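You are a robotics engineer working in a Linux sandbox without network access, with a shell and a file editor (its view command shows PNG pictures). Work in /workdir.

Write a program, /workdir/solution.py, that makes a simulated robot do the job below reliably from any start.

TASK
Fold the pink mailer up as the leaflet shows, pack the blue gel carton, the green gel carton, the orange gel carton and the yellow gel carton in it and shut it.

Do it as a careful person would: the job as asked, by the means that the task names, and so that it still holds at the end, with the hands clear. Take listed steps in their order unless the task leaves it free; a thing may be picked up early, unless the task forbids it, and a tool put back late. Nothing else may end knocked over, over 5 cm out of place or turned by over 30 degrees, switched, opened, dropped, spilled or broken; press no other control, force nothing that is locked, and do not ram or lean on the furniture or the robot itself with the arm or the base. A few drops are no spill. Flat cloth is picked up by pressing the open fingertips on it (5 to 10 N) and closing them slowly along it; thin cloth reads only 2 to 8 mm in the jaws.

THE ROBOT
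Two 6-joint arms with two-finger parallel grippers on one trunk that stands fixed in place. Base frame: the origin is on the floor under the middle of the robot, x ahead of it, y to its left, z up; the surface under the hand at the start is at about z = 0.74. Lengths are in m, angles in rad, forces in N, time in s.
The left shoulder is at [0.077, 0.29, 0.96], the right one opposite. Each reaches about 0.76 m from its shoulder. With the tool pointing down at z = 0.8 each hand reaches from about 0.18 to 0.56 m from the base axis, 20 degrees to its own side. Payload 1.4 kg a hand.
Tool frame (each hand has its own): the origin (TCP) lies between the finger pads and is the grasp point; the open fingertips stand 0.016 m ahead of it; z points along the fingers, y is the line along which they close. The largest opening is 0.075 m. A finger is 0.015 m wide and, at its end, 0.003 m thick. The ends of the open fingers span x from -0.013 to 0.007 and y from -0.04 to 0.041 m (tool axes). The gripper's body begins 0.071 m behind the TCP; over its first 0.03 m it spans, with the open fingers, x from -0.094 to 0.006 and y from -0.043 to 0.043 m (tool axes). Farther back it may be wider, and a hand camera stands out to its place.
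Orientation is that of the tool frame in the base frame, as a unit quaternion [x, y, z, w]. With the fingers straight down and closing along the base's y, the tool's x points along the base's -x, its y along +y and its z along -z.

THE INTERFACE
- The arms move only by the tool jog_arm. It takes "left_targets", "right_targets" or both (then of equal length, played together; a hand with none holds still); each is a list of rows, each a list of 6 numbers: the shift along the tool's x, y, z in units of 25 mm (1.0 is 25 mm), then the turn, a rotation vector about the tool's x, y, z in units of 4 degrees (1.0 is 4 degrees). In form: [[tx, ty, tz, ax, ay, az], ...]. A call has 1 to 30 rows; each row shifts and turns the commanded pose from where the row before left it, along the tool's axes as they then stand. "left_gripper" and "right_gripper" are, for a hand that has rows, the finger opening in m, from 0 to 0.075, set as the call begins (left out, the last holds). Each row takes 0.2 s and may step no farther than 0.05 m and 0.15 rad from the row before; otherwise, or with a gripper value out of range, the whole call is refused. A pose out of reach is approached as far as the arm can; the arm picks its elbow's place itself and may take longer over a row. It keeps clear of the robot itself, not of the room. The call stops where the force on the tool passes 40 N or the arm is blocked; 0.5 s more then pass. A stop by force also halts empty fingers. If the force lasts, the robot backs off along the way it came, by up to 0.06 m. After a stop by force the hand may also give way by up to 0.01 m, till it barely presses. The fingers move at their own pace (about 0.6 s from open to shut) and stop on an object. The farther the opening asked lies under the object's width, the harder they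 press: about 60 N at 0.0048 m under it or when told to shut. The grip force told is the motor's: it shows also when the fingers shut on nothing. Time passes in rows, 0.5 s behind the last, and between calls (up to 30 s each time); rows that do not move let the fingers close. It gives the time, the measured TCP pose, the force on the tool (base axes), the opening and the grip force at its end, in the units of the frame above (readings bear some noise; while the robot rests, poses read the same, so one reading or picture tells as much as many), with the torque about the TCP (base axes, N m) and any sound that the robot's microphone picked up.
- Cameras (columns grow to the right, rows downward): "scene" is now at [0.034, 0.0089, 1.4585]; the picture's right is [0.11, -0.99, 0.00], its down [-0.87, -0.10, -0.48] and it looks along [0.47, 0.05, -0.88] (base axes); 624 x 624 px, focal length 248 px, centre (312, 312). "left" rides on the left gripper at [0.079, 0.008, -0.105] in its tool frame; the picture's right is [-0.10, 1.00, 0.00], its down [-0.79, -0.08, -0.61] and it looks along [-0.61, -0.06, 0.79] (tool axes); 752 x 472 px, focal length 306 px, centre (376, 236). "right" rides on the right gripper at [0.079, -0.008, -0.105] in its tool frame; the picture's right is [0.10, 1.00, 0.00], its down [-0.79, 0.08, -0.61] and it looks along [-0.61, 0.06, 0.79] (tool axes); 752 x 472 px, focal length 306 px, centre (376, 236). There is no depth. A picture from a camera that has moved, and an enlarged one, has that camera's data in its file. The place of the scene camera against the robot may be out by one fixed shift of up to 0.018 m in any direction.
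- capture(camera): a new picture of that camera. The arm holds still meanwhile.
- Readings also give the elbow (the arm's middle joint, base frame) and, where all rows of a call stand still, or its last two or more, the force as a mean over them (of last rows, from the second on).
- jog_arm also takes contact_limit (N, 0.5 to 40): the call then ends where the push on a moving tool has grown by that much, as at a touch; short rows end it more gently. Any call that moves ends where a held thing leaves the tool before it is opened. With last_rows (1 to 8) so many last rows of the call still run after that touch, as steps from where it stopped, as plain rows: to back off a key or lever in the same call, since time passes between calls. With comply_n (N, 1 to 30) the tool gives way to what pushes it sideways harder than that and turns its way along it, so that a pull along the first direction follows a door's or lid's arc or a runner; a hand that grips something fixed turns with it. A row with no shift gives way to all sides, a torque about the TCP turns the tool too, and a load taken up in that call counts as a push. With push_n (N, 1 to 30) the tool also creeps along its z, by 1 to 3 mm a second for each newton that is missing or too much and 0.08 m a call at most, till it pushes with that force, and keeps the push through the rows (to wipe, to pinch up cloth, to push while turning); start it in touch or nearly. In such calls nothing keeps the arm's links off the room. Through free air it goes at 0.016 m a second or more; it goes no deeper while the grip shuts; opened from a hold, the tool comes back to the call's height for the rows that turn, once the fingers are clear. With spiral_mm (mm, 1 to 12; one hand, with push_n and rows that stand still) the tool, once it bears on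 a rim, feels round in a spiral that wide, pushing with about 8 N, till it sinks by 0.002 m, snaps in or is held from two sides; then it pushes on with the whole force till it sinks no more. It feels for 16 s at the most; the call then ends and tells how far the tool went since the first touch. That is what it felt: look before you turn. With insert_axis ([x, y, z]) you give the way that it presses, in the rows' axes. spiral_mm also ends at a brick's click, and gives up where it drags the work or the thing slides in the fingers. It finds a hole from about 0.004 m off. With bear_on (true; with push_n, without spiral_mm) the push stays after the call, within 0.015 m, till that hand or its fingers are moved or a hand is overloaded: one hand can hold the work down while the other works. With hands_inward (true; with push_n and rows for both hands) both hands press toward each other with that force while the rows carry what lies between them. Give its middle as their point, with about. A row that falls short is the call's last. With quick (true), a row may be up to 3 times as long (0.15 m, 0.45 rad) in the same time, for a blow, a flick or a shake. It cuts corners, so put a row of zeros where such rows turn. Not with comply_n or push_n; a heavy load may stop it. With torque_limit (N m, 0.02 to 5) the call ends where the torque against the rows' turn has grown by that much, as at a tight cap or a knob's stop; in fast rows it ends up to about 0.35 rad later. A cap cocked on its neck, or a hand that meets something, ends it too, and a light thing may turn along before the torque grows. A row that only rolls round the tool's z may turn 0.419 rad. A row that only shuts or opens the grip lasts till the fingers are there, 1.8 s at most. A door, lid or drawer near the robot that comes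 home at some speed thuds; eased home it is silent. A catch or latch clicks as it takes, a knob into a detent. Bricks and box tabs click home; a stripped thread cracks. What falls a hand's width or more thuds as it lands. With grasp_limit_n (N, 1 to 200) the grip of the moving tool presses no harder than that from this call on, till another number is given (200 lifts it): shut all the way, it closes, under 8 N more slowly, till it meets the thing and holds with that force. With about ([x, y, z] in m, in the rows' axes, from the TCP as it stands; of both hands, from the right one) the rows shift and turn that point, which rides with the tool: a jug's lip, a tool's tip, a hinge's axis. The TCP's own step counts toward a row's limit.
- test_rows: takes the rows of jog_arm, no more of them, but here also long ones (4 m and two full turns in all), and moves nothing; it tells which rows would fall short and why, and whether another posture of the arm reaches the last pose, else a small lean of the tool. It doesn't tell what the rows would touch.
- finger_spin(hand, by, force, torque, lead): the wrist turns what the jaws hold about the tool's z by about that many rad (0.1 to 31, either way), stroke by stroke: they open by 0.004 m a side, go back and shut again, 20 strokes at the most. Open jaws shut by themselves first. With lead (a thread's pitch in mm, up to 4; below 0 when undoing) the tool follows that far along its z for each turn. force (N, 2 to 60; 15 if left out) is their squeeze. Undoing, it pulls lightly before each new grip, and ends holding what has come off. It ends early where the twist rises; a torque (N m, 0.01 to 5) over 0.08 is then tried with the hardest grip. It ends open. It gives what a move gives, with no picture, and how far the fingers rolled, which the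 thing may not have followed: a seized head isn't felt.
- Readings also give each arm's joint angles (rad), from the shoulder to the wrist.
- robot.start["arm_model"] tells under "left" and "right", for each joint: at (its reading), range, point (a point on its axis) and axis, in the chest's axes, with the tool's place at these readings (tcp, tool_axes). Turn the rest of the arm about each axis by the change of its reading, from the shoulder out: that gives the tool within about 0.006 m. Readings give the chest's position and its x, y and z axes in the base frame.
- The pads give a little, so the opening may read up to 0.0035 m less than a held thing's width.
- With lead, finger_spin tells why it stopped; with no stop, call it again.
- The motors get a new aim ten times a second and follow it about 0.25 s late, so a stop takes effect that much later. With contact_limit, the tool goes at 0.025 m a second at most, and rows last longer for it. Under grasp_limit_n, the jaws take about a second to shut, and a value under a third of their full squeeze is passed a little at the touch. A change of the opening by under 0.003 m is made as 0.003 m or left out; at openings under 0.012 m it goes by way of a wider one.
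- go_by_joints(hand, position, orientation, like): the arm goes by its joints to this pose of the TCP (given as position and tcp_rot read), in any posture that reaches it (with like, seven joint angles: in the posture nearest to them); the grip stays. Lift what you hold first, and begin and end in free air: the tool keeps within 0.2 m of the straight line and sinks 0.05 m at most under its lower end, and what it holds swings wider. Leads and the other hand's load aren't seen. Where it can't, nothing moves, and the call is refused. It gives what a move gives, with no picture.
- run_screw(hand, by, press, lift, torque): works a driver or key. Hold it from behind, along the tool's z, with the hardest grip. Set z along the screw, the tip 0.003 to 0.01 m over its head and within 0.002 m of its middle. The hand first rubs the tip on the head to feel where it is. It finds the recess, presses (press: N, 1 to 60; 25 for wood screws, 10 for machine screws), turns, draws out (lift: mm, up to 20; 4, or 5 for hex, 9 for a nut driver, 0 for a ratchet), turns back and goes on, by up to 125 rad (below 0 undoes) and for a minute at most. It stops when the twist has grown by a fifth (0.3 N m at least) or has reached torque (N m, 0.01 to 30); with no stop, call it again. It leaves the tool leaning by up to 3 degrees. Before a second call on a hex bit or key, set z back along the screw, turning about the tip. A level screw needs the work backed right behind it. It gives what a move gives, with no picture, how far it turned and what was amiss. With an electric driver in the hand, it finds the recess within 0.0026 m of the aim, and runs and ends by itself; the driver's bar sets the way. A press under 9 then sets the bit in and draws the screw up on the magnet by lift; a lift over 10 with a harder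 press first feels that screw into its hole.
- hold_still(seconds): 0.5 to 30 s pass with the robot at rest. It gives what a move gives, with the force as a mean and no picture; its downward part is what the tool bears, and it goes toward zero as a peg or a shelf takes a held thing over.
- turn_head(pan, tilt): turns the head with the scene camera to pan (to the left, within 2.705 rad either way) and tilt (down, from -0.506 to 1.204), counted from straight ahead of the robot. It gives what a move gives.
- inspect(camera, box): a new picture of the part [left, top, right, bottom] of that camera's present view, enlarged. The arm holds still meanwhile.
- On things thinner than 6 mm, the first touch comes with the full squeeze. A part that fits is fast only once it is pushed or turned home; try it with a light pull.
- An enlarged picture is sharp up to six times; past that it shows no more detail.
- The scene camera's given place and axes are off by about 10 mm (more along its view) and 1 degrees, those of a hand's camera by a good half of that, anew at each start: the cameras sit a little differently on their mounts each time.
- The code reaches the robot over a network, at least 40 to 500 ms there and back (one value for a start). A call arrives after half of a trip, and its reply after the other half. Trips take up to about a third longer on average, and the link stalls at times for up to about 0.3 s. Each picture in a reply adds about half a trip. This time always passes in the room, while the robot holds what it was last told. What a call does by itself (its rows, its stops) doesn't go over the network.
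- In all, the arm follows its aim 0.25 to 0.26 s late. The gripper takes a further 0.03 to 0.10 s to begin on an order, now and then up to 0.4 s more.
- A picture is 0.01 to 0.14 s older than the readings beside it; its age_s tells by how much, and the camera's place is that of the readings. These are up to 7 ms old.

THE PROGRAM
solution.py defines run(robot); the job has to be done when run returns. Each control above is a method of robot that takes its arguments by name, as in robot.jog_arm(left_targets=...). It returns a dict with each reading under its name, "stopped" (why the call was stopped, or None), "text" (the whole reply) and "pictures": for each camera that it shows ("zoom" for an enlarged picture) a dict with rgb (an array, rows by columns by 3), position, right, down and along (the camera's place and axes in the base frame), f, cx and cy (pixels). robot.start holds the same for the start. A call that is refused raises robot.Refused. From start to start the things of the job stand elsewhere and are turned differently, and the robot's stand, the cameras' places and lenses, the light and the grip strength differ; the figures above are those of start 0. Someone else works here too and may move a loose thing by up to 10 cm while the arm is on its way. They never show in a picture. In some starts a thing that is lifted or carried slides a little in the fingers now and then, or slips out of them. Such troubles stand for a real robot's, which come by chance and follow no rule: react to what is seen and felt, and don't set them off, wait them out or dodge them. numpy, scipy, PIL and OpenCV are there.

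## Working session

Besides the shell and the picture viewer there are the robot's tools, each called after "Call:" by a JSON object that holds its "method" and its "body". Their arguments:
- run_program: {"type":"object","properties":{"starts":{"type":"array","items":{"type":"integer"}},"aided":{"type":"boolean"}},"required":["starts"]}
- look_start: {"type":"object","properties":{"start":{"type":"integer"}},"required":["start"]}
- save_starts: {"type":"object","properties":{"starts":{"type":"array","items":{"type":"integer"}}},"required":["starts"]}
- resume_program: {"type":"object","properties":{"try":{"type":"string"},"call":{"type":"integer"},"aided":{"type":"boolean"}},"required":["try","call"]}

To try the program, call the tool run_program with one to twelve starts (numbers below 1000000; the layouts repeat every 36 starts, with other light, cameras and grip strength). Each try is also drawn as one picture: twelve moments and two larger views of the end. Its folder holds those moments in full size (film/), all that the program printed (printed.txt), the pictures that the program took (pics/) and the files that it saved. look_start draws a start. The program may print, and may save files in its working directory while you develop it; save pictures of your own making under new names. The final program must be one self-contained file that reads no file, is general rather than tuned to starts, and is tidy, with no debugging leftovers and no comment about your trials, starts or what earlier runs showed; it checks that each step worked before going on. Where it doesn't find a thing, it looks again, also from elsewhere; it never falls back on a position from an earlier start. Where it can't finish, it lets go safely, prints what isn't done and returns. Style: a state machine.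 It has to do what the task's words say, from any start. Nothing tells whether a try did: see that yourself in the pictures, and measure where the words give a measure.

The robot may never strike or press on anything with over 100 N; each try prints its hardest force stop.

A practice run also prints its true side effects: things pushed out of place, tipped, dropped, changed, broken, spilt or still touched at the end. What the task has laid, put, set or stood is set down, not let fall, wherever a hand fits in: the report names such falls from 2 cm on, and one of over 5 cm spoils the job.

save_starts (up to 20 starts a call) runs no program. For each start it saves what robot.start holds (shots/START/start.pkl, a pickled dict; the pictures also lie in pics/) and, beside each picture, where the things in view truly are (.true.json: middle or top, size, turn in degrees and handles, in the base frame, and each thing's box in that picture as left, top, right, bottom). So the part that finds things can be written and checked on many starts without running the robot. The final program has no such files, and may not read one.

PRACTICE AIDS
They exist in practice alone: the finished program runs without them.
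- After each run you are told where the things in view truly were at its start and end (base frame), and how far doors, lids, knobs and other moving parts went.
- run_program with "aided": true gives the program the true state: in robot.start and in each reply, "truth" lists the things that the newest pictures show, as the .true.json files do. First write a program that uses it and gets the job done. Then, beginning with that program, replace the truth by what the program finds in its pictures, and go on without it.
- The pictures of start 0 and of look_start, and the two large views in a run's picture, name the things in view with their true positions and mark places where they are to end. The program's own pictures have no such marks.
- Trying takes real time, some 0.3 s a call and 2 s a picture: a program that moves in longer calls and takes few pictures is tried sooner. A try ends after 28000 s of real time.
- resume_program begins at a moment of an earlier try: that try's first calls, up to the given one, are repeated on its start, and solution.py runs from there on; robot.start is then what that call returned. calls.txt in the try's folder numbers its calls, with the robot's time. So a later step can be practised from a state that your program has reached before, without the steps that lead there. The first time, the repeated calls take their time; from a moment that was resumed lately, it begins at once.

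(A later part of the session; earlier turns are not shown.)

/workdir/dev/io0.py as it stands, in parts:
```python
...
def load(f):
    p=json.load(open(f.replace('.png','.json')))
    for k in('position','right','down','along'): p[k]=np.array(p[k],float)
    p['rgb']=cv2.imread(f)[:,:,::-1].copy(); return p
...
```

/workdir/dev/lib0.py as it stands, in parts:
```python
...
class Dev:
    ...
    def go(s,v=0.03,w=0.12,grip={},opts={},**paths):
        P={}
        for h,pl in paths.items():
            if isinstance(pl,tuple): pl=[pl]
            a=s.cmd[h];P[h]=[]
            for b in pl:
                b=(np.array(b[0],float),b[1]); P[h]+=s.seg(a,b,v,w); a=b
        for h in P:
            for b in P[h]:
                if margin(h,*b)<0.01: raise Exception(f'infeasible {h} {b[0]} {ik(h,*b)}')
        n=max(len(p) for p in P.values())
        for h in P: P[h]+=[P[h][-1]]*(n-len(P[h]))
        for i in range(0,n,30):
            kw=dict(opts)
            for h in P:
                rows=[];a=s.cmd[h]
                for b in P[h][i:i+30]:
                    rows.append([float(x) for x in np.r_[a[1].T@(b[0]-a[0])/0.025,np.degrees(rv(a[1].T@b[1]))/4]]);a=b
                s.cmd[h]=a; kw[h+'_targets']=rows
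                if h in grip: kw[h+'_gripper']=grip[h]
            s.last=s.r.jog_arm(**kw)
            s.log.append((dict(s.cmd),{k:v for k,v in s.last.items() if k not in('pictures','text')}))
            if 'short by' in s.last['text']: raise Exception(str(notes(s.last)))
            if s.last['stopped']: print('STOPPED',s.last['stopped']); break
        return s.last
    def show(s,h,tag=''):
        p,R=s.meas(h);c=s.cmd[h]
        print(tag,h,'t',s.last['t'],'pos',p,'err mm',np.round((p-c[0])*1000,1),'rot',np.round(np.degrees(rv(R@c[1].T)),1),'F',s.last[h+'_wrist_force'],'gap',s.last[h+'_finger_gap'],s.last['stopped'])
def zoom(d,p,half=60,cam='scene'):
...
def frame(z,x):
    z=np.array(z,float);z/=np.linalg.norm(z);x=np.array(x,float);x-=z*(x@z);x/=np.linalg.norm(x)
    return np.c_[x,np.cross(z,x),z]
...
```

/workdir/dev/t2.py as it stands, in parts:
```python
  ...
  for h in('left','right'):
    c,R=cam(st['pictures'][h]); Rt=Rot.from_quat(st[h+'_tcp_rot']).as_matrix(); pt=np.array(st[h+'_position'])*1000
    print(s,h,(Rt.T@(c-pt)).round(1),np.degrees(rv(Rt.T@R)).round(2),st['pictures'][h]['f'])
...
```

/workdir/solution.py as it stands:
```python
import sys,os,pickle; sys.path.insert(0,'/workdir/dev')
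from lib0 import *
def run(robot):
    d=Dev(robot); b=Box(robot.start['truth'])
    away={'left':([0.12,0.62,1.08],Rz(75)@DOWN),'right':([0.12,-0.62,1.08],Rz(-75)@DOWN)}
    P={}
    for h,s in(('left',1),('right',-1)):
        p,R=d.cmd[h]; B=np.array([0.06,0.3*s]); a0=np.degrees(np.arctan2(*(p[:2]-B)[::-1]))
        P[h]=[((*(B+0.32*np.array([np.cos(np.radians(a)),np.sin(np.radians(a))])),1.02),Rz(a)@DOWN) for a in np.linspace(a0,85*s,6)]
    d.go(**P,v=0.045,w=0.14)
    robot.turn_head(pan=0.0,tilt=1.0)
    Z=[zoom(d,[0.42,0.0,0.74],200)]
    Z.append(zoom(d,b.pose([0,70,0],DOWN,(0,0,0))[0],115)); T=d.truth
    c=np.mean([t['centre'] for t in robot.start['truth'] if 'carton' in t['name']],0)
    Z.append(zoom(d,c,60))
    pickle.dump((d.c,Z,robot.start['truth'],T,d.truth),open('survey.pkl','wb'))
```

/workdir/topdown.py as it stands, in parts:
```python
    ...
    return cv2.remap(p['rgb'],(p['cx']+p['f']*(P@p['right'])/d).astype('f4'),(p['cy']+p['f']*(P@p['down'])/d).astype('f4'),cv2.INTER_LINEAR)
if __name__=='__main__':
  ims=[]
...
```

```bash
mkdir -p /workdir/src /workdir/exp && cd /workdir
cat > src/00_head.py <<'E'
"""Fold the pink mailer, pack the four gel cartons and shut it.

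Lengths are in mm and angles in rad, unless a name or comment says otherwise.
"""
import cv2
import numpy as np
from scipy.ndimage import gaussian_filter1d, map_coordinates
from scipy.optimize import least_squares
from scipy.spatial.transform import Rotation

DEG = np.pi / 180
TABLE = 740.0
UP = np.array([0.0, 0.0, 1.0])


class Trouble(Exception):
    """A step could not be planned or did not work."""


def turn(vector):
    """Rotation matrices of rotation vectors."""
    vector = np.asarray(vector, float)
    return Rotation.from_rotvec(vector.reshape(-1, 3)).as_matrix().reshape(vector.shape + (3,))


def turn_vector(matrix):
    """Rotation vectors of rotation matrices."""
    return Rotation.from_matrix(matrix.reshape(-1, 3, 3)).as_rotvec().reshape(matrix.shape[:-1])


def about(axis, angle):
    """Rotation matrices about the x (0), y (1) or z (2) axis."""
    angle = np.asarray(angle, float)
    i, j = (axis + 1) % 3, (axis + 2) % 3
    matrix = np.zeros(angle.shape + (3, 3))
    matrix[..., axis, axis] = 1
    matrix[..., i, i] = matrix[..., j, j] = np.cos(angle)
    matrix[..., j, i] = np.sin(angle)
    matrix[..., i, j] = -np.sin(angle)
    return matrix


def unit(vector):
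    vector = np.asarray(vector, float)
    return vector / (np.linalg.norm(vector, axis=-1, keepdims=True) + 1e-12)


def tool_axes(z, x):
    """Tool orientation with the fingers along z and the x axis as near to x as can be."""
    z, x = unit(z), np.asarray(x, float)
    x = unit(x - z * (x * z).sum(-1, keepdims=True))
    return np.stack([x, np.cross(z, x), np.broadcast_to(z, x.shape)], -1)


def apply(matrix, vector):
    return np.einsum('...ij,...j->...i', matrix, vector)
E
cat > src/10_kin.py <<'E'
# ---------------------------------------------------------------- arm kinematics

UPPER_ARM, FOREARM, WRIST_LINK, SHOULDER_OUT, ELBOW_ZERO = 264.0, 252.2, 73.7, 20.0, 0.2402
WRIST_TO_TCP = np.array([44.0, 0.0, 166.6])
JOINT_LOW = np.array([-2.5, -1.536, 0.42, -1.536, -1.536, -2.059])
JOINT_HIGH = np.array([2.5, 2.059, 3.054, 1.536, 1.536, 2.059])
TIP = np.array([0.0, 0.0, 16.0])


def arm_base(side):
    return np.array([60.0, 300.0 * side, 960.0])


def arm_chain(q, side):
    """Shoulder, elbow, the two wrist joints, the TCP and the tool axes at joint angles q."""
    swing, shoulder, elbow, bend, yaw, roll = np.moveaxis(np.asarray(q, float), -1, 0)
    pitch = shoulder + elbow + bend
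    out = np.stack([np.cos(swing), np.sin(swing), 0 * swing], -1)
    points = [arm_base(side) + SHOULDER_OUT * out]
    for length, angle in ((UPPER_ARM, shoulder), (FOREARM, shoulder + elbow - ELBOW_ZERO), (WRIST_LINK, pitch)):
        points.append(points[-1] + length * (np.sin(angle)[..., None] * out + np.cos(angle)[..., None] * UP))
    axes = about(2, swing) @ about(1, pitch) @ about(0, -yaw) @ about(2, roll)
    return points, points[-1] + axes @ WRIST_TO_TCP, axes


def tool_pose(q, side):
    return arm_chain(q, side)[1:]


def joints_for(tcp, axes, side):
    """Joint angles that give a tool pose; nan where it is out of reach."""
    wrist = tcp - axes @ WRIST_TO_TCP - arm_base(side)
    swing = np.arctan2(wrist[..., 1], wrist[..., 0])
    local = about(2, -swing) @ axes
    pitch = np.arctan2(local[..., 0, 2], local[..., 2, 2]) % (2 * np.pi)
    yaw = np.arcsin(np.clip(local[..., 1, 2], -1, 1))
    roll = np.arctan2(local[..., 1, 0], local[..., 1, 1])
    out = np.hypot(wrist[..., 0], wrist[..., 1]) - SHOULDER_OUT - WRIST_LINK * np.sin(pitch)
    up = wrist[..., 2] - WRIST_LINK * np.cos(pitch)
    cosine = (out ** 2 + up ** 2 - UPPER_ARM ** 2 - FOREARM ** 2) / (2 * UPPER_ARM * FOREARM)
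    fold = np.where(abs(cosine) <= 1, np.arccos(np.clip(cosine, -1, 1)), np.nan)
    shoulder = np.arctan2(out, up) - np.arctan2(FOREARM * np.sin(fold), UPPER_ARM + FOREARM * np.cos(fold))
    elbow = fold + ELBOW_ZERO
    return np.stack([swing, shoulder, elbow, pitch - shoulder - elbow, yaw, roll], -1)


def joint_room(q):
    """How far the nearest joint is from its end; negative where q is not feasible."""
    return np.nan_to_num(np.minimum(q - JOINT_LOW, JOINT_HIGH - q).min(-1), nan=-1.0)


def gravity_load(q):
    """Rough torque (N m) that the arm's weight puts on each joint."""
    def energy(angles):
        (_, elbow, bend, wrist), _, axes = arm_chain(angles, 1)
        hand = wrist + axes @ np.array([8.0, 0.0, 75.0])
        return 9.81e-3 * (1.15 * elbow + 0.5 * bend + 0.8 * wrist + 0.7 * hand)[..., 2]
    q = np.asarray(q, float)[..., None, :]
    step = 1e-4 * np.eye(6)
    return (energy(q + step) - energy(q - step)) / 2e-4
E
cat > build.py <<'E'
import sys,glob
parts=sorted(glob.glob('/workdir/src/[0-9]*.py'))
if len(sys.argv)>1: parts=[p for p in parts if not p.endswith('99_run.py')]+sys.argv[1:]
open('/workdir/solution.py','w').write('\n\n'.join(open(p).read().rstrip()+'\n' for p in parts))
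open('/workdir/dev/core.py','w').write('\n\n'.join(open(p).read().rstrip()+'\n' for p in sorted(glob.glob('/workdir/src/[0-9]*.py'))))
compile(open('/workdir/solution.py').read(),'solution.py','exec')
E
python3 build.py && python3 - <<'E'
import sys,pickle; sys.path.insert(0,'dev')
from core import *
import lib0
np.set_printoptions(suppress=True,precision=4,linewidth=200)
for s in (0,2,9):
  st=pickle.load(open(f'shots/{s}/start.pkl','rb'))
  for h,sd in(('left',1),('right',-1)):
    R=Rotation.from_quat(st[h+'_tcp_rot']).as_matrix(); p=np.array(st[h+'_position'])*1000
    q=joints_for(p,R,sd); print(q,st[h+'_joint angles'],abs(tool_pose(q,sd)[0]-p).max().round(6),(arm_chain(q,sd)[0][1]-np.array(st[h+'_elbow'])*1000).round(1))
rng=np.random.default_rng(0); q=rng.uniform(JOINT_LOW,JOINT_HIGH,(1000,6))*[.5,.5,1,1,1,1]; q2=joints_for(*tool_pose(q,1),1); print((abs(q-q2).max(1)<1e-6).mean())
print(st['arm_model']['left'])
E
```

```text
[-0.514   0.2204  1.5786  1.3366  0.0057 -0.5099] [0.513, 0.22, 0.0, 1.58, 1.337, 1.576, 0.51] 0.0 [-0.2 -0.1 -0.5]
[0.3518 0.3368 1.5369 1.2588 0.0073 0.3498] [0.351, 0.337, 0.0, 1.536, 1.26, 1.562, 0.349] 0.0 [-0.3 -0.   0.2]
[-0.8712  0.4901  1.3106  1.3265  0.014  -0.8671] [0.871, 0.492, 0.0, 1.307, 1.33, 1.585, 0.867] 0.0 [-0.   0.5 -0.2]
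[-1.0363  0.0338  1.6597  1.4467 -0.0055 -1.0303] [-1.037, 0.033, 0.0, 1.662, 1.445, 1.576, -1.033] 0.0 [-0.2  0.1 -0.2]
[0.1504 0.2859 1.6072 1.2472 0.0079 0.1624] [-0.15, 0.286, 0.0, 1.606, 1.248, 1.578, -0.162] 0.0 [-0.5  0.3  0.3]
[-0.3528  0.4739  1.3763  1.2929 -0.0133 -0.3488] [-0.353, 0.473, 0.0, 1.377, 1.293, 1.583, -0.349] 0.0 [-0.2 -0.6  0. ]
0.889
{'at': [-0.15045, 0.28641, 0.0, 1.60588, 1.24878, 1.57813, -0.16266], 'range': [[-2.58309, 3.01942], [-1.53589, 2.05949], [0.0, 0.0], [0.03491, 3.05433], [-1.53589, 1.53589], [0.03491, 3.10669], [-2.05949, 2.05949]], 'point': [[0.06, 0.3, -0.0409], [0.0798, 0.303, 0.0], [0.0798, 0.303, 0.0], [0.1535, 0.3141, 0.2532], [0.4021, 0.3518, 0.2327], [0.4412, 0.3578, 0.1588], [0.4021, 0.3521, 0.1234]], 'axis': [[0.0, 0.0, -1.0], [-0.1498, 0.9887, 0.0], [0.0, 0.0, 0.0], [-0.1498, 0.9887, 0.0], [-0.1498, 0.9887, 0.0], [0.9887, 0.1498, 0.0005], [0.0006, -0.0073, 1.0]], 'slides': [False, False, False, False, False, False, False], 'tcp': [0.3581, 0.3536, -0.0075], 'tool_axes': [[-0.9999, 0.0122, 0.0006], [0.0122, 0.9999, 0.0073], [-0.0006, 0.0073, -1.0]]}
```

```bash
cd /workdir && cat > src/20_card.py <<'E'
# ---------------------------------------------------------------- the mailer
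# Its own frame: u to the right, v from the front wall toward the lid, w up from the middle of the board.

BOARD = 2.8
HALF_DEPTH, HALF_WIDTH, WALL = 66.5, 108.3, 63.0
EAR_AT, WING_AT, LID_AT, TUCK_AT, LID_DEPTH = 105.0, 96.6, 129.5, 258.5, 129.0
EAR_SHAPE = [(105, 69.8), (163.5, 69.8), (167.2, 73.3), (167.2, 111.8), (142.2, 125.1), (105, 127.8)]
WING_SHAPE = [(96.6, 131.8), (106.1, 133.8), (115.5, 138.9), (124.8, 147.3), (134.1, 158.4), (143.3, 174.2),
              (150.6, 187.2), (150.6, 233.5), (96.6, 251.9)]
TUCK_SHAPE = [(92.4, 258.5), (92.4, 293), (90, 303.5), (83, 311.5), (71, 315)]
SIDES = {1: 'right', -1: 'left'}


class Panel:
    """A rigid part of the blank: its outline when flat and the crease that joins it to its parent."""

    def __init__(self, parent, hinge, outward, outline):
        self.parent = parent
        self.hinge = np.array([*hinge, 0.0])
        self.outward = np.array([*outward, 0.0])
        self.axis = np.cross(self.outward, UP)
        outline = np.array(outline, float)
        edges = np.roll(outline, -1, 0) - outline
        if (outline[:, 0] * edges[:, 1] - outline[:, 1] * edges[:, 0]).sum() < 0:
            outline = outline[::-1]
            edges = np.roll(outline, -1, 0) - outline
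        self.outline = np.c_[outline, np.zeros(len(outline))]
        self.normals = unit(np.c_[edges[:, 1], -edges[:, 0], np.zeros(len(outline))])
        self.offsets = (self.normals * self.outline).sum(1)
        self.middle = self.outline.mean(0)
        self.radius = np.linalg.norm(self.outline - self.middle, axis=1).max()


def make_panels():
    def rectangle(u0, u1, v0, v1):
        return [(u0, v0), (u1, v0), (u1, v1), (u0, v1)]

    panels = {
        'base': Panel(None, (0, 0), (0, 1), rectangle(-HALF_WIDTH, HALF_WIDTH, -HALF_DEPTH, HALF_DEPTH)),
        'front': Panel('base', (0, -HALF_DEPTH), (0, -1), rectangle(-EAR_AT, EAR_AT, -LID_AT, -HALF_DEPTH)),
        'back': Panel('base', (0, HALF_DEPTH), (0, 1), rectangle(-EAR_AT, EAR_AT, HALF_DEPTH, LID_AT)),
        'lid': Panel('back', (0, LID_AT), (0, 1), rectangle(-WING_AT, WING_AT, LID_AT, TUCK_AT)),
        'tuck': Panel('lid', (0, TUCK_AT), (0, 1), TUCK_SHAPE + [(-u, v) for u, v in TUCK_SHAPE[::-1]])}
    for side, name in SIDES.items():
        for part, parent, at, shape in (
                ('front ear', 'front', EAR_AT, [(u, -v) for u, v in EAR_SHAPE]),
                ('back ear', 'back', EAR_AT, EAR_SHAPE),
                ('outer', 'base', HALF_WIDTH, rectangle(HALF_WIDTH, 171.3, -68, 68)),
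                ('top', name + ' outer', 171.3, rectangle(171.3, 178.1, -64.4, 64.4)),
                ('inner', name + ' top', 178.1, [(178.1, -64.3), (238.9, -60.8), (238.9, 60.8), (178.1, 64.3)]),
                ('wing', 'lid', WING_AT, WING_SHAPE)):
            panels[f'{name} {part}'] = Panel(parent, (side * at, 0), (side, 0), [(side * u, v) for u, v in shape])
    return panels


PANELS = make_panels()


class Mailer:
    """Where the mailer lies and how far each crease is folded."""

    def __init__(self, place, axes, angles=None):
        self.place, self.axes = np.array(place, float), axes
        self.angles = {**dict.fromkeys(PANELS, 0.0), **(angles or {})}
        self.frames = {'base': (self.place, axes)}
        for name, panel in PANELS.items():
            if panel.parent:
                origin, parent_axes = self.frames[panel.parent]
                own_axes = parent_axes @ about(int(panel.axis[0] == 0), panel.axis.sum() * self.angles[name])
                self.frames[name] = origin + (parent_axes - own_axes) @ panel.hinge, own_axes

    @classmethod
    def lying(cls, x, y, heading, angles=None):
        return cls((x, y, TABLE + BOARD / 2), about(2, heading), angles)

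    @property
    def heading(self):
        return np.arctan2(self.axes[1, 0], self.axes[0, 0])

    def folded(self, angles):
        return Mailer(self.place, self.axes, {**self.angles, **angles})

    def point(self, name, flat):
        """Where points of a panel, given as on the flat blank, are now."""
        origin, axes = self.frames[name]
        return origin + np.asarray(flat, float) @ axes.T

    def way(self, name, flat):
        return np.asarray(flat, float) @ self.frames[name][1].T

    def distance(self, name, points):
        """Distance of points from a panel's surface."""
        panel, (origin, axes) = PANELS[name], self.frames[name]
        normals = np.vstack([panel.normals, UP]) @ axes.T
        offsets = np.append(panel.offsets, 0) + normals @ origin
        values = normals.astype(points.dtype) @ points.T - offsets[:, None].astype(points.dtype)
        return np.hypot(np.maximum(values[:-1].max(0), 0), values[-1]) - BOARD / 2
E
cat > src/30_world.py <<'E'
# ---------------------------------------------------------------- room for the arms
# An arm is a set of balls; the fingers, which have to work close to the card, get many small ones.

def finger_balls():
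    balls = []
    for z, thickness, count in ((14.5, 3, 3), (9, 4, 3), (2, 5, 4), (-6, 6.5, 4), (-15, 8.5, 5), (-26, 12, 5),
                                (-38, 16, 5), (-52, 21, 4), (-63, 22, 4)):
        back = max(-7 - 1.04 * (16 - z), -92)
        for x in np.linspace(7 - thickness / 2, back + thickness / 2 + 1.5, count):
            balls.append((x, thickness / 2, z, thickness / 2))
    return np.array(balls)


FINGER = finger_balls()
PALM = np.array([(x, y, -86, 16) for x in (-78, -55, -32, -10) for y in (-28, 0, 28)]
                + [(-44, 0, -114, 31), (-44, 0, -140, 31), (-44, 0, -168, 37), (86, 0, -118, 23)]
                + [(x, 0, -126, 12) for x in (0, 20, 40, 60)], float)
LINK_SHARES = [(0, 0.35, 45), (0, 0.6, 45), (0, 0.82, 48), (1, 0.0, 55), (1, 0.25, 45), (1, 0.45, 38), (1, 0.62, 36),
               (1, 0.8, 36), (2, 0.0, 40), (2, 0.5, 38)]
RADII = np.r_[FINGER[:, 3], FINGER[:, 3], PALM[:, 3], [radius for *_, radius in LINK_SHARES]].astype('f4')
ON_FINGERS = 2 * len(FINGER)
ON_HAND = ON_FINGERS + len(PALM)


def hand_balls(gap):
    """Middles of the hand's balls in the tool frame."""
    finger = FINGER[:, :3] + (0, gap / 2, 0)
    return np.vstack([finger, finger * (1, -1, 1), PALM[:, :3]])


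def arm_balls(q, side, gap):
    joints, tcp, axes = arm_chain(q, side)
    hand = tcp[..., None, :] + hand_balls(gap) @ np.swapaxes(axes, -1, -2)
    links = np.stack([joints[i] + share * (joints[i + 1] - joints[i]) for i, share, _ in LINK_SHARES], -2)
    return np.concatenate([hand, links], -2).astype('f4')


class Block:
    """An upright box that the arms keep away from."""

    def __init__(self, middle, size, heading=0.0):
        self.middle, self.half, self.axes = np.array(middle, 'f4'), np.array(size, 'f4') / 2, about(2, heading)

    def distance(self, points):
        beyond = abs((points - self.middle) @ self.axes.astype('f4')) - self.half
        outside = np.maximum(beyond, 0)
        return np.sqrt(np.einsum('...i,...i', outside, outside)) + np.minimum(beyond.max(-1), 0)


TRUNK = [Block((30, 0, 820), (270, 860, 160)), Block((0, 0, 1200), (90, 90, 700)),
         Block((60, 300, 940), (110, 110, 140)), Block((60, -300, 940), (110, 110, 140))]


class Scene:
    """All that one arm has to keep clear of."""

    def __init__(self, mailer=None, blocks=(), other=None):
        self.mailer, self.blocks, self.other = mailer, list(blocks), other

    def room(self, q, side, gap, touch=None, wanted=12.0):
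        """Least free distance of the arm in each posture of q, up to the wanted one.

        touch names a point of the tool that is meant to touch the card or the table: near it the balls get an
        allowance, which fades with the distance from that point.
        """
        q = np.atleast_2d(q)
        balls = arm_balls(q, side, gap)
        allowance = np.zeros(len(RADII), 'f4')
        if touch is not None:
            away = np.linalg.norm(hand_balls(gap)[:, None] - np.atleast_2d(touch), axis=-1).min(1)
            allowance[:ON_HAND] = np.clip(wanted + 2 - 0.2 * np.maximum(away - 8, 0), 0, None)
        soft = balls[..., 2] - TABLE
        if self.mailer is not None:
            soft = np.minimum(soft, self.card_distance(balls, wanted))
        room = (soft - RADII + allowance).min(1)
        for block in TRUNK:
            room = np.minimum(room, (block.distance(balls[:, :ON_HAND]) - RADII[:ON_HAND]).min(1))
        for block in self.blocks:
            room = np.minimum(room, (block.distance(balls) - RADII).min(1))
        if self.other is not None:
            room = np.minimum(room, self.arm_distance(balls, wanted))
        return np.minimum(room, wanted)

    def card_distance(self, balls, wanted):
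        points = balls.reshape(-1, 3)
        reach = np.tile(RADII, len(balls)) + wanted + BOARD
        result = np.full(len(points), 1e3, 'f4')
        for name, panel in PANELS.items():
            origin, axes = self.mailer.frames[name]
            near = np.flatnonzero(abs(points @ axes[:, 2].astype('f4') - np.float32(origin @ axes[:, 2])) < reach)
            if len(near):
                result[near] = np.minimum(result[near], self.mailer.distance(name, points[near]))
        return result.reshape(balls.shape[:2])

    def arm_distance(self, balls, wanted):
        points, radii = balls.reshape(-1, 3), np.tile(RADII, len(balls))
        low, high = (self.other - RADII[:, None]).min(0), (self.other + RADII[:, None]).max(0)
        near = np.flatnonzero((np.maximum(low - points, points - high).max(1) < radii + wanted))
        result = np.full(len(points), 1e3, 'f4')
        centre = self.other[0]
        others = self.other - centre
        for part in np.array_split(near, 1 + len(near) // 20000):
            own = points[part] - centre
            squares = (own ** 2).sum(1)[:, None] + (others ** 2).sum(1) - 2 * own @ others.T
            result[part] = (np.sqrt(np.maximum(squares, 0)) - RADII).min(1, initial=1e3) - radii[part]
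        return result.reshape(balls.shape[:2]).min(1)


JOINT_REACH = np.array([450.0, 500.0, 400.0, 260.0, 190.0, 90.0])


def joint_line(a, b, step=8.0):
    """Postures from a (left out) to b, so close that no part of the arm moves much over step between two."""
    count = int(np.linalg.norm((b - a) * JOINT_REACH) / step) + 1
    return a + (b - a) * np.arange(1, count + 1)[:, None] / count


def find_path(scene, side, gap, start, goal, room=12.0):
    """Corner postures of a free path between two postures (two trees grown toward each other, then shortened)."""
    ends = np.array([start, goal])
    end_room = scene.room(ends, side, gap, wanted=room)

    def free_part(a, b):
        line = joint_line(a, b)
        away = np.linalg.norm((line[:, None] - ends) * JOINT_REACH, axis=-1)
        needed = np.minimum(end_room - 1.0 + 0.12 * away, room - 0.01).min(1)
        blocked = np.flatnonzero(scene.room(line, side, gap, wanted=room) < needed)
        return (line, True) if not len(blocked) else (line[:blocked[0]], False)

    def trace(tree, index):
        return [] if index < 0 else trace(tree, tree[1][index]) + [tree[0][index]]

    def grow(tree, target, limit):
        spans = np.linalg.norm((np.array(tree[0]) - target) * JOINT_REACH, axis=1)
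        near = int(spans.argmin())
        share = min(1.0, limit / max(spans[near], 1e-6))
        line, whole = free_part(tree[0][near], tree[0][near] + share * (target - tree[0][near]))
        if len(line):
            tree[0].append(line[-1] if whole else line[len(line) // 2])
            tree[1].append(near)
        return len(line) > 0, whole and share == 1.0

    if free_part(start, goal)[1]:
        return [start, goal]
    random = np.random.default_rng(0)
    trees = ([start], [-1]), ([goal], [-1])
    for attempt in range(3000):
        tree, other = trees[attempt % 2], trees[1 - attempt % 2]
        centre = start + random.random() * (goal - start) if random.random() < 0.6 else tree[0][0]
        spread = random.choice([40, 100, 250]) / np.maximum(JOINT_REACH, 200)
        target = np.clip(centre + spread * random.normal(size=6), JOINT_LOW + 0.03, JOINT_HIGH - 0.03)
        if grow(tree, target, 150)[0] and grow(other, tree[0][-1], 1e9)[1]:
            break
    else:
        raise Trouble('no free path for the arm')
    path = trace(trees[0], len(trees[0][0]) - 1) + trace(trees[1], len(trees[1][0]) - 1)[-2::-1]
    for _ in range(60):
        if len(path) < 3:
            break
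        i, j = sorted(random.choice(len(path) - 1, 2, replace=False))
        a, b = (path[k] + random.random() * (path[k + 1] - path[k]) for k in (i, j))
        if free_part(a, b)[1]:
            path = path[:i + 1] + [a, b] + path[j + 1:]
    return path
E
cat > src/40_motion.py <<'E'
# ---------------------------------------------------------------- moving the arms

NOMINAL_MOUNT = {1: ((79.0, 7.6, -105.2), (-28.45, -31.36, 91.84)), -1: ((79.0, -8.0, -104.2), (-30.55, -27.71, 81.17))}
FLEX_PER_NM = np.array([0, 0, 0, 0.6, 0.6, 0.6]) * DEG
STICTION = np.zeros(6)
SAG_PER_NM = np.zeros(6)


class Arm:
    """One arm. Postures are true joint angles: the readings corrected by what its camera has shown."""

    def __init__(self, name, side):
        self.name, self.side = name, side
        self.offsets = np.zeros(6)
        place, rotation = NOMINAL_MOUNT[side]
        self.mount = np.array(place), turn(np.array(rotation) * DEG)
        self.reading = self.command = self.aim = None
        self.gap = self.opening = 75.0
        self.lean = np.zeros(6)

    def read(self, reply):
        angles = reply[self.name + '_joint angles']
        self.reading = np.array([-self.side * angles[0], angles[1], angles[3], angles[4],
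                                 self.side * (angles[5] - np.pi / 2), -self.side * angles[6]])
        self.gap = 1000 * reply[self.name + '_finger_gap']

    def true(self, reading):
        return reading + self.offsets - FLEX_PER_NM * gravity_load(reading)

    def as_read(self, q):
        return q - self.offsets + FLEX_PER_NM * gravity_load(q)

    @property
    def q(self):
        return self.true(self.reading)

    @property
    def pose(self):
        return tool_pose(self.q, self.side)

    def point(self, spot=TIP):
        tcp, axes = self.pose
        return tcp + axes @ spot

    def posture(self, point, axes, spot=TIP):
        """The posture that brings a spot of the tool to a point."""
        return joints_for(point - apply(axes, spot), axes, self.side)

    def balls(self):
        return arm_balls(self.q, self.side, self.gap)

    def rows_to(self, commands):
        """Rows of jog_arm that lead from the present command through the given ones."""
        places, axes = tool_pose(np.vstack([self.command, commands]), self.side)
        back = np.swapaxes(axes[:-1], 1, 2)
        return np.c_[apply(back, np.diff(places, axis=0)) / 25, turn_vector(back @ axes[1:]) / (4 * DEG)].tolist()


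class Body:
    """Both arms and the link to the robot."""

    def __init__(self, robot):
        self.robot = robot
        self.arms = self.left, self.right = Arm('left', 1), Arm('right', -1)
        self.log = []
        self.take(robot.start)
        for arm in self.arms:
            arm.command, arm.aim = arm.reading, arm.q

    def other(self, arm):
        return self.arms[arm is self.left]

    def take(self, reply):
        self.reply = reply
        for arm in self.arms:
            arm.read(reply)
            self.log.append((arm.name, arm.command, arm.reading, reply['t']))

    def anchor(self, arm, reading):
        """Give the arm an absolute command, so that the rows start from a known pose."""
        tcp, axes = tool_pose(reading, arm.side)
        arm.command = reading
        self.take(self.robot.go_by_joints(hand=arm.name, position=(tcp / 1000).tolist(),
                                          orientation=Rotation.from_matrix(axes).as_quat().tolist()))
        arm.aim = arm.true(reading)

    def send(self, commands, **options):
        """Play joint commands (one a row) for one or both arms."""
        count = max(map(len, commands.values()))
        for first in range(0, count, 30):
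            call = dict(options)
            for arm, rows in commands.items():
                part = rows[np.minimum(np.arange(first, min(first + 30, count)), len(rows) - 1)]
                call[arm.name + '_targets'] = arm.rows_to(part)
                call[arm.name + '_gripper'] = arm.opening / 1000
                arm.command = part[-1]
            self.take(self.robot.jog_arm(**call))
            if self.reply['stopped'] or 'short by' in self.reply['text']:
                raise Trouble(f"the arm was stopped: {self.reply['stopped'] or self.reply['text']}")


def timed(path, side, step):
    """Postures along a path, one for each row, with the tool moving step mm a row at most."""
    fine = np.vstack([path[0]] + [joint_line(a, b, 2.0) for a, b in zip(path, path[1:])])
    places, axes = tool_pose(fine, side)
    turns = np.linalg.norm(turn_vector(np.swapaxes(axes[:-1], 1, 2) @ axes[1:]), axis=1)
    cost = np.maximum(np.linalg.norm(np.diff(places, axis=0), axis=1) / step, turns / min(0.11, step / 120))
    clock = np.r_[0, np.cumsum(cost + 1e-9)]
    ticks = np.linspace(0, clock[-1], int(clock[-1]) + 2)[1:]
    return np.stack([np.interp(ticks, clock, column) for column in fine.T], 1)
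E
cat > exp/cal1.py <<'E'
import pickle
np.set_printoptions(suppress=True,precision=2,linewidth=200)
def true_mailer(truth):
    m=[t for t in truth if t['name']=='pink mailer'][0]
    return Mailer.lying(m['centre'][0]*1000,m['centre'][1]*1000,m['yaw']*DEG)
def run(robot):
    body=Body(robot); m=true_mailer(robot.start['truth']); shots=[]; rng=np.random.default_rng(3)
    props=[Block(np.array(t['centre'])*1000,(130,100,60),t['yaw']*DEG) for t in robot.start['truth'] if 'carton' in t['name']]
    def go(arm,q,room=20):
        path=find_path(Scene(m,props,body.other(arm).balls()),arm.side,75,arm.aim,q,room)
        body.send({arm:arm.as_read(timed(path,arm.side,35))}); arm.aim=q
    park={a:np.array([a.side*1.2,0.1,1.7,1.3,0,0]) for a in body.arms}
    for arm in body.arms: body.anchor(arm,arm.reading); print(body.reply['text'][:300])
    for arm in body.arms: go(arm,park[arm])
    for arm in body.arms[::-1]:
        for n in range(8):
            while True:
                az=np.arctan2(*(m.place-arm_base(arm.side))[1::-1])
                axes=tool_axes(np.r_[rng.normal(size=2)*0.5,-1],about(2,az+np.pi+rng.uniform(-1.7,1.7))[:,0])
                q=arm.posture(m.point('base',[rng.uniform(-120,120),rng.uniform(-80,100),rng.uniform(50,130)]),axes)
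                if joint_room(q)>0.12 and Scene(m,props).room(q,arm.side,75,wanted=40)[0]>=40: break
            arm.opening=75*(n%2)
            go(arm,q)
            for k in range(4):
                q2=q+rng.normal(size=6)*[.015,.015,.02,.04,.04,.05]
                body.send({arm:arm.as_read(timed([arm.aim,q2],arm.side,8))}); arm.aim=q2
                if k==1: body.take(robot.hold_still(seconds=3))
            shots.append((arm.name,arm.reading,arm.gap,robot.capture(camera=arm.name)['pictures'][arm.name]))
        go(arm,park[arm])
    pickle.dump((shots,body.log,m.place,m.heading),open('cal.pkl','wb'))
E
cat > dev/mock.py <<'E'
"""dry run of solution.py against an ideal arm with no physics"""
import sys,pickle,runpy,copy,time,os; sys.path.insert(0,'/workdir/dev')
import json
from core import *
class Refused(Exception): pass
class Mock:
    Refused=Refused
    def __init__(s,n):
        s.start=pickle.load(open(f'/workdir/shots/{n}/start.pkl','rb'))
        s.start['truth']=json.load(open(f'/workdir/shots/{n}/pics/000_scene.true.json'))['things']
        s.pose={h:[np.array(s.start[h+'_position'])*1000,Rotation.from_quat(s.start[h+'_tcp_rot']).as_matrix()] for h in('left','right')}
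        s.gap={'left':.075,'right':.075}; s.t=0; s.calls=0
    def reply(s):
        r=dict(s.start); r.update(t=s.t,stopped=None,text=''); s.calls+=1
        for h,sd in(('left',1),('right',-1)):
            q=joints_for(*s.pose[h],sd); r[h+'_joint angles']=[-sd*q[0],q[1],0,q[2],q[3],np.pi/2+sd*q[4],-sd*q[5]]; r[h+'_finger_gap']=s.gap[h]
        return r
    def jog_arm(s,**k):
        for h,sd in(('left',1),('right',-1)):
            rows=k.get(h+'_targets') or []
            assert len(rows)<=30
            for r in np.array(rows):
                assert np.linalg.norm(r[:3])*25<=50 and np.linalg.norm(r[3:])*4*DEG<=0.15,r
                p,R=s.pose[h]; s.pose[h]=[p+R@r[:3]*25,R@turn(r[3:]*4*DEG)]
                q=joints_for(*s.pose[h],sd); assert joint_room(q)>-0.002 or (q[2]>0.26 and joint_room(np.r_[q[:2],1,q[3:]])>-0.002),(h,q)
            if h+'_gripper' in k: s.gap[h]=k[h+'_gripper']; assert 0<=s.gap[h]<=0.075
        s.t+=0.7+0.2*max(len(k.get(h+'_targets') or []) for h in s.gap); return s.reply()
    def go_by_joints(s,hand,position,orientation,like=None):
        s.pose[hand]=[np.array(position)*1000,Rotation.from_quat(orientation).as_matrix()]; return s.reply()
    def hold_still(s,seconds): s.t+=seconds; return s.reply()
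    def turn_head(s,**k): return s.reply()
    def capture(s,camera): return dict(pictures={camera:s.start['pictures'][camera]},truth=s.start['truth'])
    def inspect(s,camera,box): return dict(pictures={'zoom':s.start['pictures'][camera]},truth=s.start['truth'])
if __name__=='__main__':
    os.makedirs('/tmp/mock',exist_ok=True); os.chdir('/tmp/mock')
    for n in sys.argv[1:]:
        t=time.time(); r=Mock(int(n)); runpy.run_path('/workdir/solution.py')['run'](r); print('start',n,'sim',round(r.t),'calls',r.calls,'cpu',round(time.time()-t,1))
E
python3 build.py exp/cal1.py && python3 dev/mock.py 7
```

```text
start 7 sim 216 calls 103 cpu 0.3
```

Call:
{"method": "run_program", "body": {"starts": [7], "aided": true}}

```text
start 7: the program ran to its end; ended at 272 s after 119 calls; force stops 0; side effects: none; picture: runs/018_start7/film.png
truly, at the start (base frame, m): pink mailer middle [0.402, -0.069, 0.741], turned -71.0 degrees; blue gel carton middle [0.419, -0.454, 0.766], turned -90.0 degrees; pink mailer inside top [0.406, -0.068, 0.743], turned -71.0 degrees; green gel carton middle [0.489, -0.457, 0.766], turned -95.0 degrees; orange gel carton middle [0.559, -0.461, 0.766], turned -92.0 degrees; yellow gel carton middle [0.629, -0.465, 0.766], turned -96.0 degrees; pink mailer front wall middle [0.309, -0.1, 0.741], turned to 0.0 degrees (shut 90.0, open 0.0); pink mailer left front ear middle [0.267, 0.028, 0.741], turned to -0.0 degrees (shut 90.0, open 0.0); pink mailer left outer wall middle [0.357, 0.064, 0.741], turned to 0.0 degrees (shut 90.0, open 0.0); pink mailer left wall top middle [0.346, 0.097, 0.741], turned to 0.0 degrees (shut 90.0, open 0.0); pink mailer left inner wall middle [0.335, 0.129, 0.741], turned to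 0.0 degrees (shut 90.0, open 0.0); pink mailer right front ear middle [0.353, -0.227, 0.741], turned to -0.0 degrees (shut 90.0, open 0.0); pink mailer back wall middle [0.495, -0.038, 0.741], turned to -0.0 degrees (shut 90.0, open 0.0); pink mailer left back ear middle [0.451, 0.09, 0.741], turned to 0.0 degrees (shut 90.0, open 0.0); pink mailer right outer wall middle [0.446, -0.202, 0.741], turned to 0.0 degrees (shut 90.0, open 0.0); pink mailer right wall top middle [0.458, -0.235, 0.741], turned to 0.0 degrees (shut 90.0, open 0.0)
truly, at the end (base frame, m): pink mailer middle [0.402, -0.069, 0.741], turned -71.0 degrees; blue gel carton middle [0.419, -0.454, 0.766], turned -90.0 degrees; pink mailer inside top [0.406, -0.068, 0.743], turned -71.0 degrees; green gel carton middle [0.489, -0.457, 0.766], turned -95.0 degrees; orange gel carton middle [0.559, -0.461, 0.766], turned -92.0 degrees; yellow gel carton middle [0.629, -0.465, 0.766], turned -96.0 degrees; pink mailer right front ear middle [0.353, -0.227, 0.741], turned to -0.0 degrees (shut 90.0, open 0.0); carton board middle [0.524, -0.459, 0.744], turned -93.0 degrees
truly, parts that move: pink mailer front wall turns from 90 (shut) to 0 (open) degrees: 0 at the start, 0 to 0 on the way, 0 at the end; pink mailer left front ear turns from 90 (shut) to 0 (open) degrees: -0 at the start, -0 to -0 on the way, -0 at the end; pink mailer left outer wall turns from 90 (shut) to 0 (open) degrees: 0 at the start, 0 to 0 on the way, 0 at the end; pink mailer left wall top turns from 90 (shut) to 0 (open) degrees: 0 at the start, 0 to 0 on the way, 0 at the end; pink mailer left inner wall turns from 90 (shut) to 0 (open) degrees: 0 at the start, 0 to 0 on the way, 0 at the end; pink mailer right front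 ear turns from 90 (shut) to 0 (open) degrees: -0 at the start, -0 to -0 on the way, -0 at the end; pink mailer back wall turns from 90 (shut) to 0 (open) degrees: -0 at the start, -0 to -0 on the way, -0 at the end; pink mailer left back ear turns from 90 (shut) to 0 (open) degrees: 0 at the start, 0 to 0 on the way, 0 at the end
t: 1.0
left_position: [0.2674, -0.0519, 0.9555]
left_tcp_rot: [0.002, 1.0, -0.008, -0.001]
left_wrist_force: [0.2, -0.7, 0.6]
left_ft_torque: [0.01, -0.02, 0.02]
left_finger_gap: 0.0749
left_finger_force: 0.0
left_joint angles: [0.946, 0.646, 0.0, 1.065, 1.419, 1.56, 0.942]
left_elbow: [0.1652, 0.15
t: 2.2
left_position: [0.2674, -0.0519, 0.9555]
left_tcp_rot: [0.002, 1.0, -0.008, -0.001]
left_wrist_force: [0.4, 0.0, -0.4]
left_ft_torque: [0.01, 0.01, 0.0]
left_finger_gap: 0.0749
left_finger_force: 0.1
left_joint angles: [0.946, 0.646, 0.0, 1.065, 1.419, 1.56, 0.942]
left_elbow: [0.1652, 0.1549
```

```bash
cd /workdir && cat > dev/t3.py <<'E'
import sys,pickle; sys.path.insert(0,'/workdir/dev')
from core import *
np.set_printoptions(suppress=True,precision=2,linewidth=200)
shots,log,place,head=pickle.load(open('runs/018_start7/cal.pkl','rb'))
ims=[]
for h in('left','right'):
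    L=[l for l in log if l[0]==h and l[1] is not None]
    C=np.array([l[1] for l in L]);Q=np.array([l[2] for l in L]);T=np.array([l[3] for l in L])
    mv=np.diff(C,axis=0); e=(Q-C)[1:]/DEG; g=gravity_load(C)[1:]; moved=abs(mv).max(1)>1e-6; dq=np.diff(Q,axis=0)
    row=[]
    for j in range(6):
        k=moved&(abs(dq[:,j])>0.004)
        A=np.c_[np.ones(k.sum()),g[k,j],np.sign(dq[k,j])]
        x=np.linalg.lstsq(A,e[k,j],rcond=None)[0]; print(h,j,'const,grav,dir',x,'res',(A@x-e[k,j]).std().round(2),'n',k.sum(),'g range',g[k,j].min().round(1),g[k,j].max().round(1))
        im=np.full((200,260,3),255,'u1'); cv2.line(im,(0,100),(260,100),(0,0,0))
        gg=(g[:,j]-g[:,j].min())/(np.ptp(g[:,j])+1e-9) if j else np.clip(mv[:,j]*8+.5,0,1)
        for i in np.flatnonzero(moved): cv2.circle(im,(int(10+240*gg[i]),int(100-e[i,j]*50)),2,(0,0,255) if dq[i,j]>0.004 else (255,0,0) if dq[i,j]<-0.004 else (0,160,0),-1)
        row.append(im)
    ims.append(np.hstack(row))
    k=np.flatnonzero(~moved[1:]&moved[:-1])[1:6]+1
    for i in k: print('  hold',round(T[i+1]-T[i],1),e[i-1],'->',e[i])
cv2.imwrite('pics/a.png',np.vstack(ims))
E
python3 dev/t3.py
```

```text
left 0 const,grav,dir [ 0.04  0.   -0.25] res 0.16 n 37 g range 0.0 0.0
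left 1 const,grav,dir [-0.49 -0.06 -0.81] res 0.28 n 25 g range -12.2 -5.8
left 2 const,grav,dir [ 1.3   0.23 -0.44] res 0.33 n 32 g range -5.5 -4.3
left 3 const,grav,dir [ 0.12  0.05 -0.46] res 0.33 n 41 g range -1.1 0.3
left 4 const,grav,dir [-0.02 -0.11 -0.39] res 0.23 n 37 g range -0.2 0.1
left 5 const,grav,dir [ 0.12 -0.82 -0.32] res 0.17 n 40 g range -0.0 0.0
  hold 4.0 [ 0.15 -0.55  0.11 -0.81  0.42 -0.32] -> [ 0.04 -0.55  0.11 -0.53  0.36 -0.2 ]
  hold 4.0 [-0.09  0.01 -0.13 -0.42  0.39  0.64] -> [ 0.02  0.01 -0.13 -0.13  0.39  0.64]
  hold 4.1 [-0.3  -0.82 -0.25  0.4  -0.53 -0.13] -> [-0.18 -0.82 -0.19  0.4  -0.53 -0.13]
  hold 4.0 [-0.19  0.6   0.43  0.11 -0.44 -0.59] -> [-0.19  0.6   0.43  0.11 -0.44 -0.59]
  hold 3.9 [-0.17 -0.6  -0.41 -0.62 -0.42  0.55] -> [-0.17 -0.6  -0.35 -0.62 -0.37  0.55]
right 0 const,grav,dir [-0.02  0.   -0.27] res 0.14 n 35 g range 0.0 0.0
right 1 const,grav,dir [ 0.15  0.01 -0.66] res 0.21 n 26 g range -10.0 -5.1
right 2 const,grav,dir [ 0.21  0.05 -0.44] res 0.25 n 33 g range -5.0 -3.1
right 3 const,grav,dir [ 0.03  0.01 -0.36] res 0.22 n 38 g range -0.6 0.9
right 4 const,grav,dir [ 0.05 -0.62 -0.49] res 0.16 n 35 g range -0.4 0.3
right 5 const,grav,dir [-0.09  3.8  -0.47] res 0.18 n 37 g range -0.0 0.0
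  hold 4.0 [ 0.41  0.12  0.82 -0.5   0.46  0.41] -> [ 0.41  0.12  0.7  -0.5   0.46  0.41]
  hold 4.0 [-0.26 -0.6  -0.55  0.23 -0.19 -0.69] -> [-0.32 -0.54 -0.55  0.23 -0.19 -0.69]
  hold 4.0 [-0.36  0.6   0.41  0.1  -0.36 -0.36] -> [-0.36  0.6   0.41  0.1  -0.36 -0.36]
  hold 3.9 [-0.44 -0.26  0.58  0.1   0.66 -0.61] -> [-0.39 -0.26  0.58  0.1   0.54 -0.44]
  hold 4.0 [-0.21  1.02 -0.5   0.47  0.2   0.51] -> [-0.21  1.02 -0.38  0.47  0.2   0.51]
```

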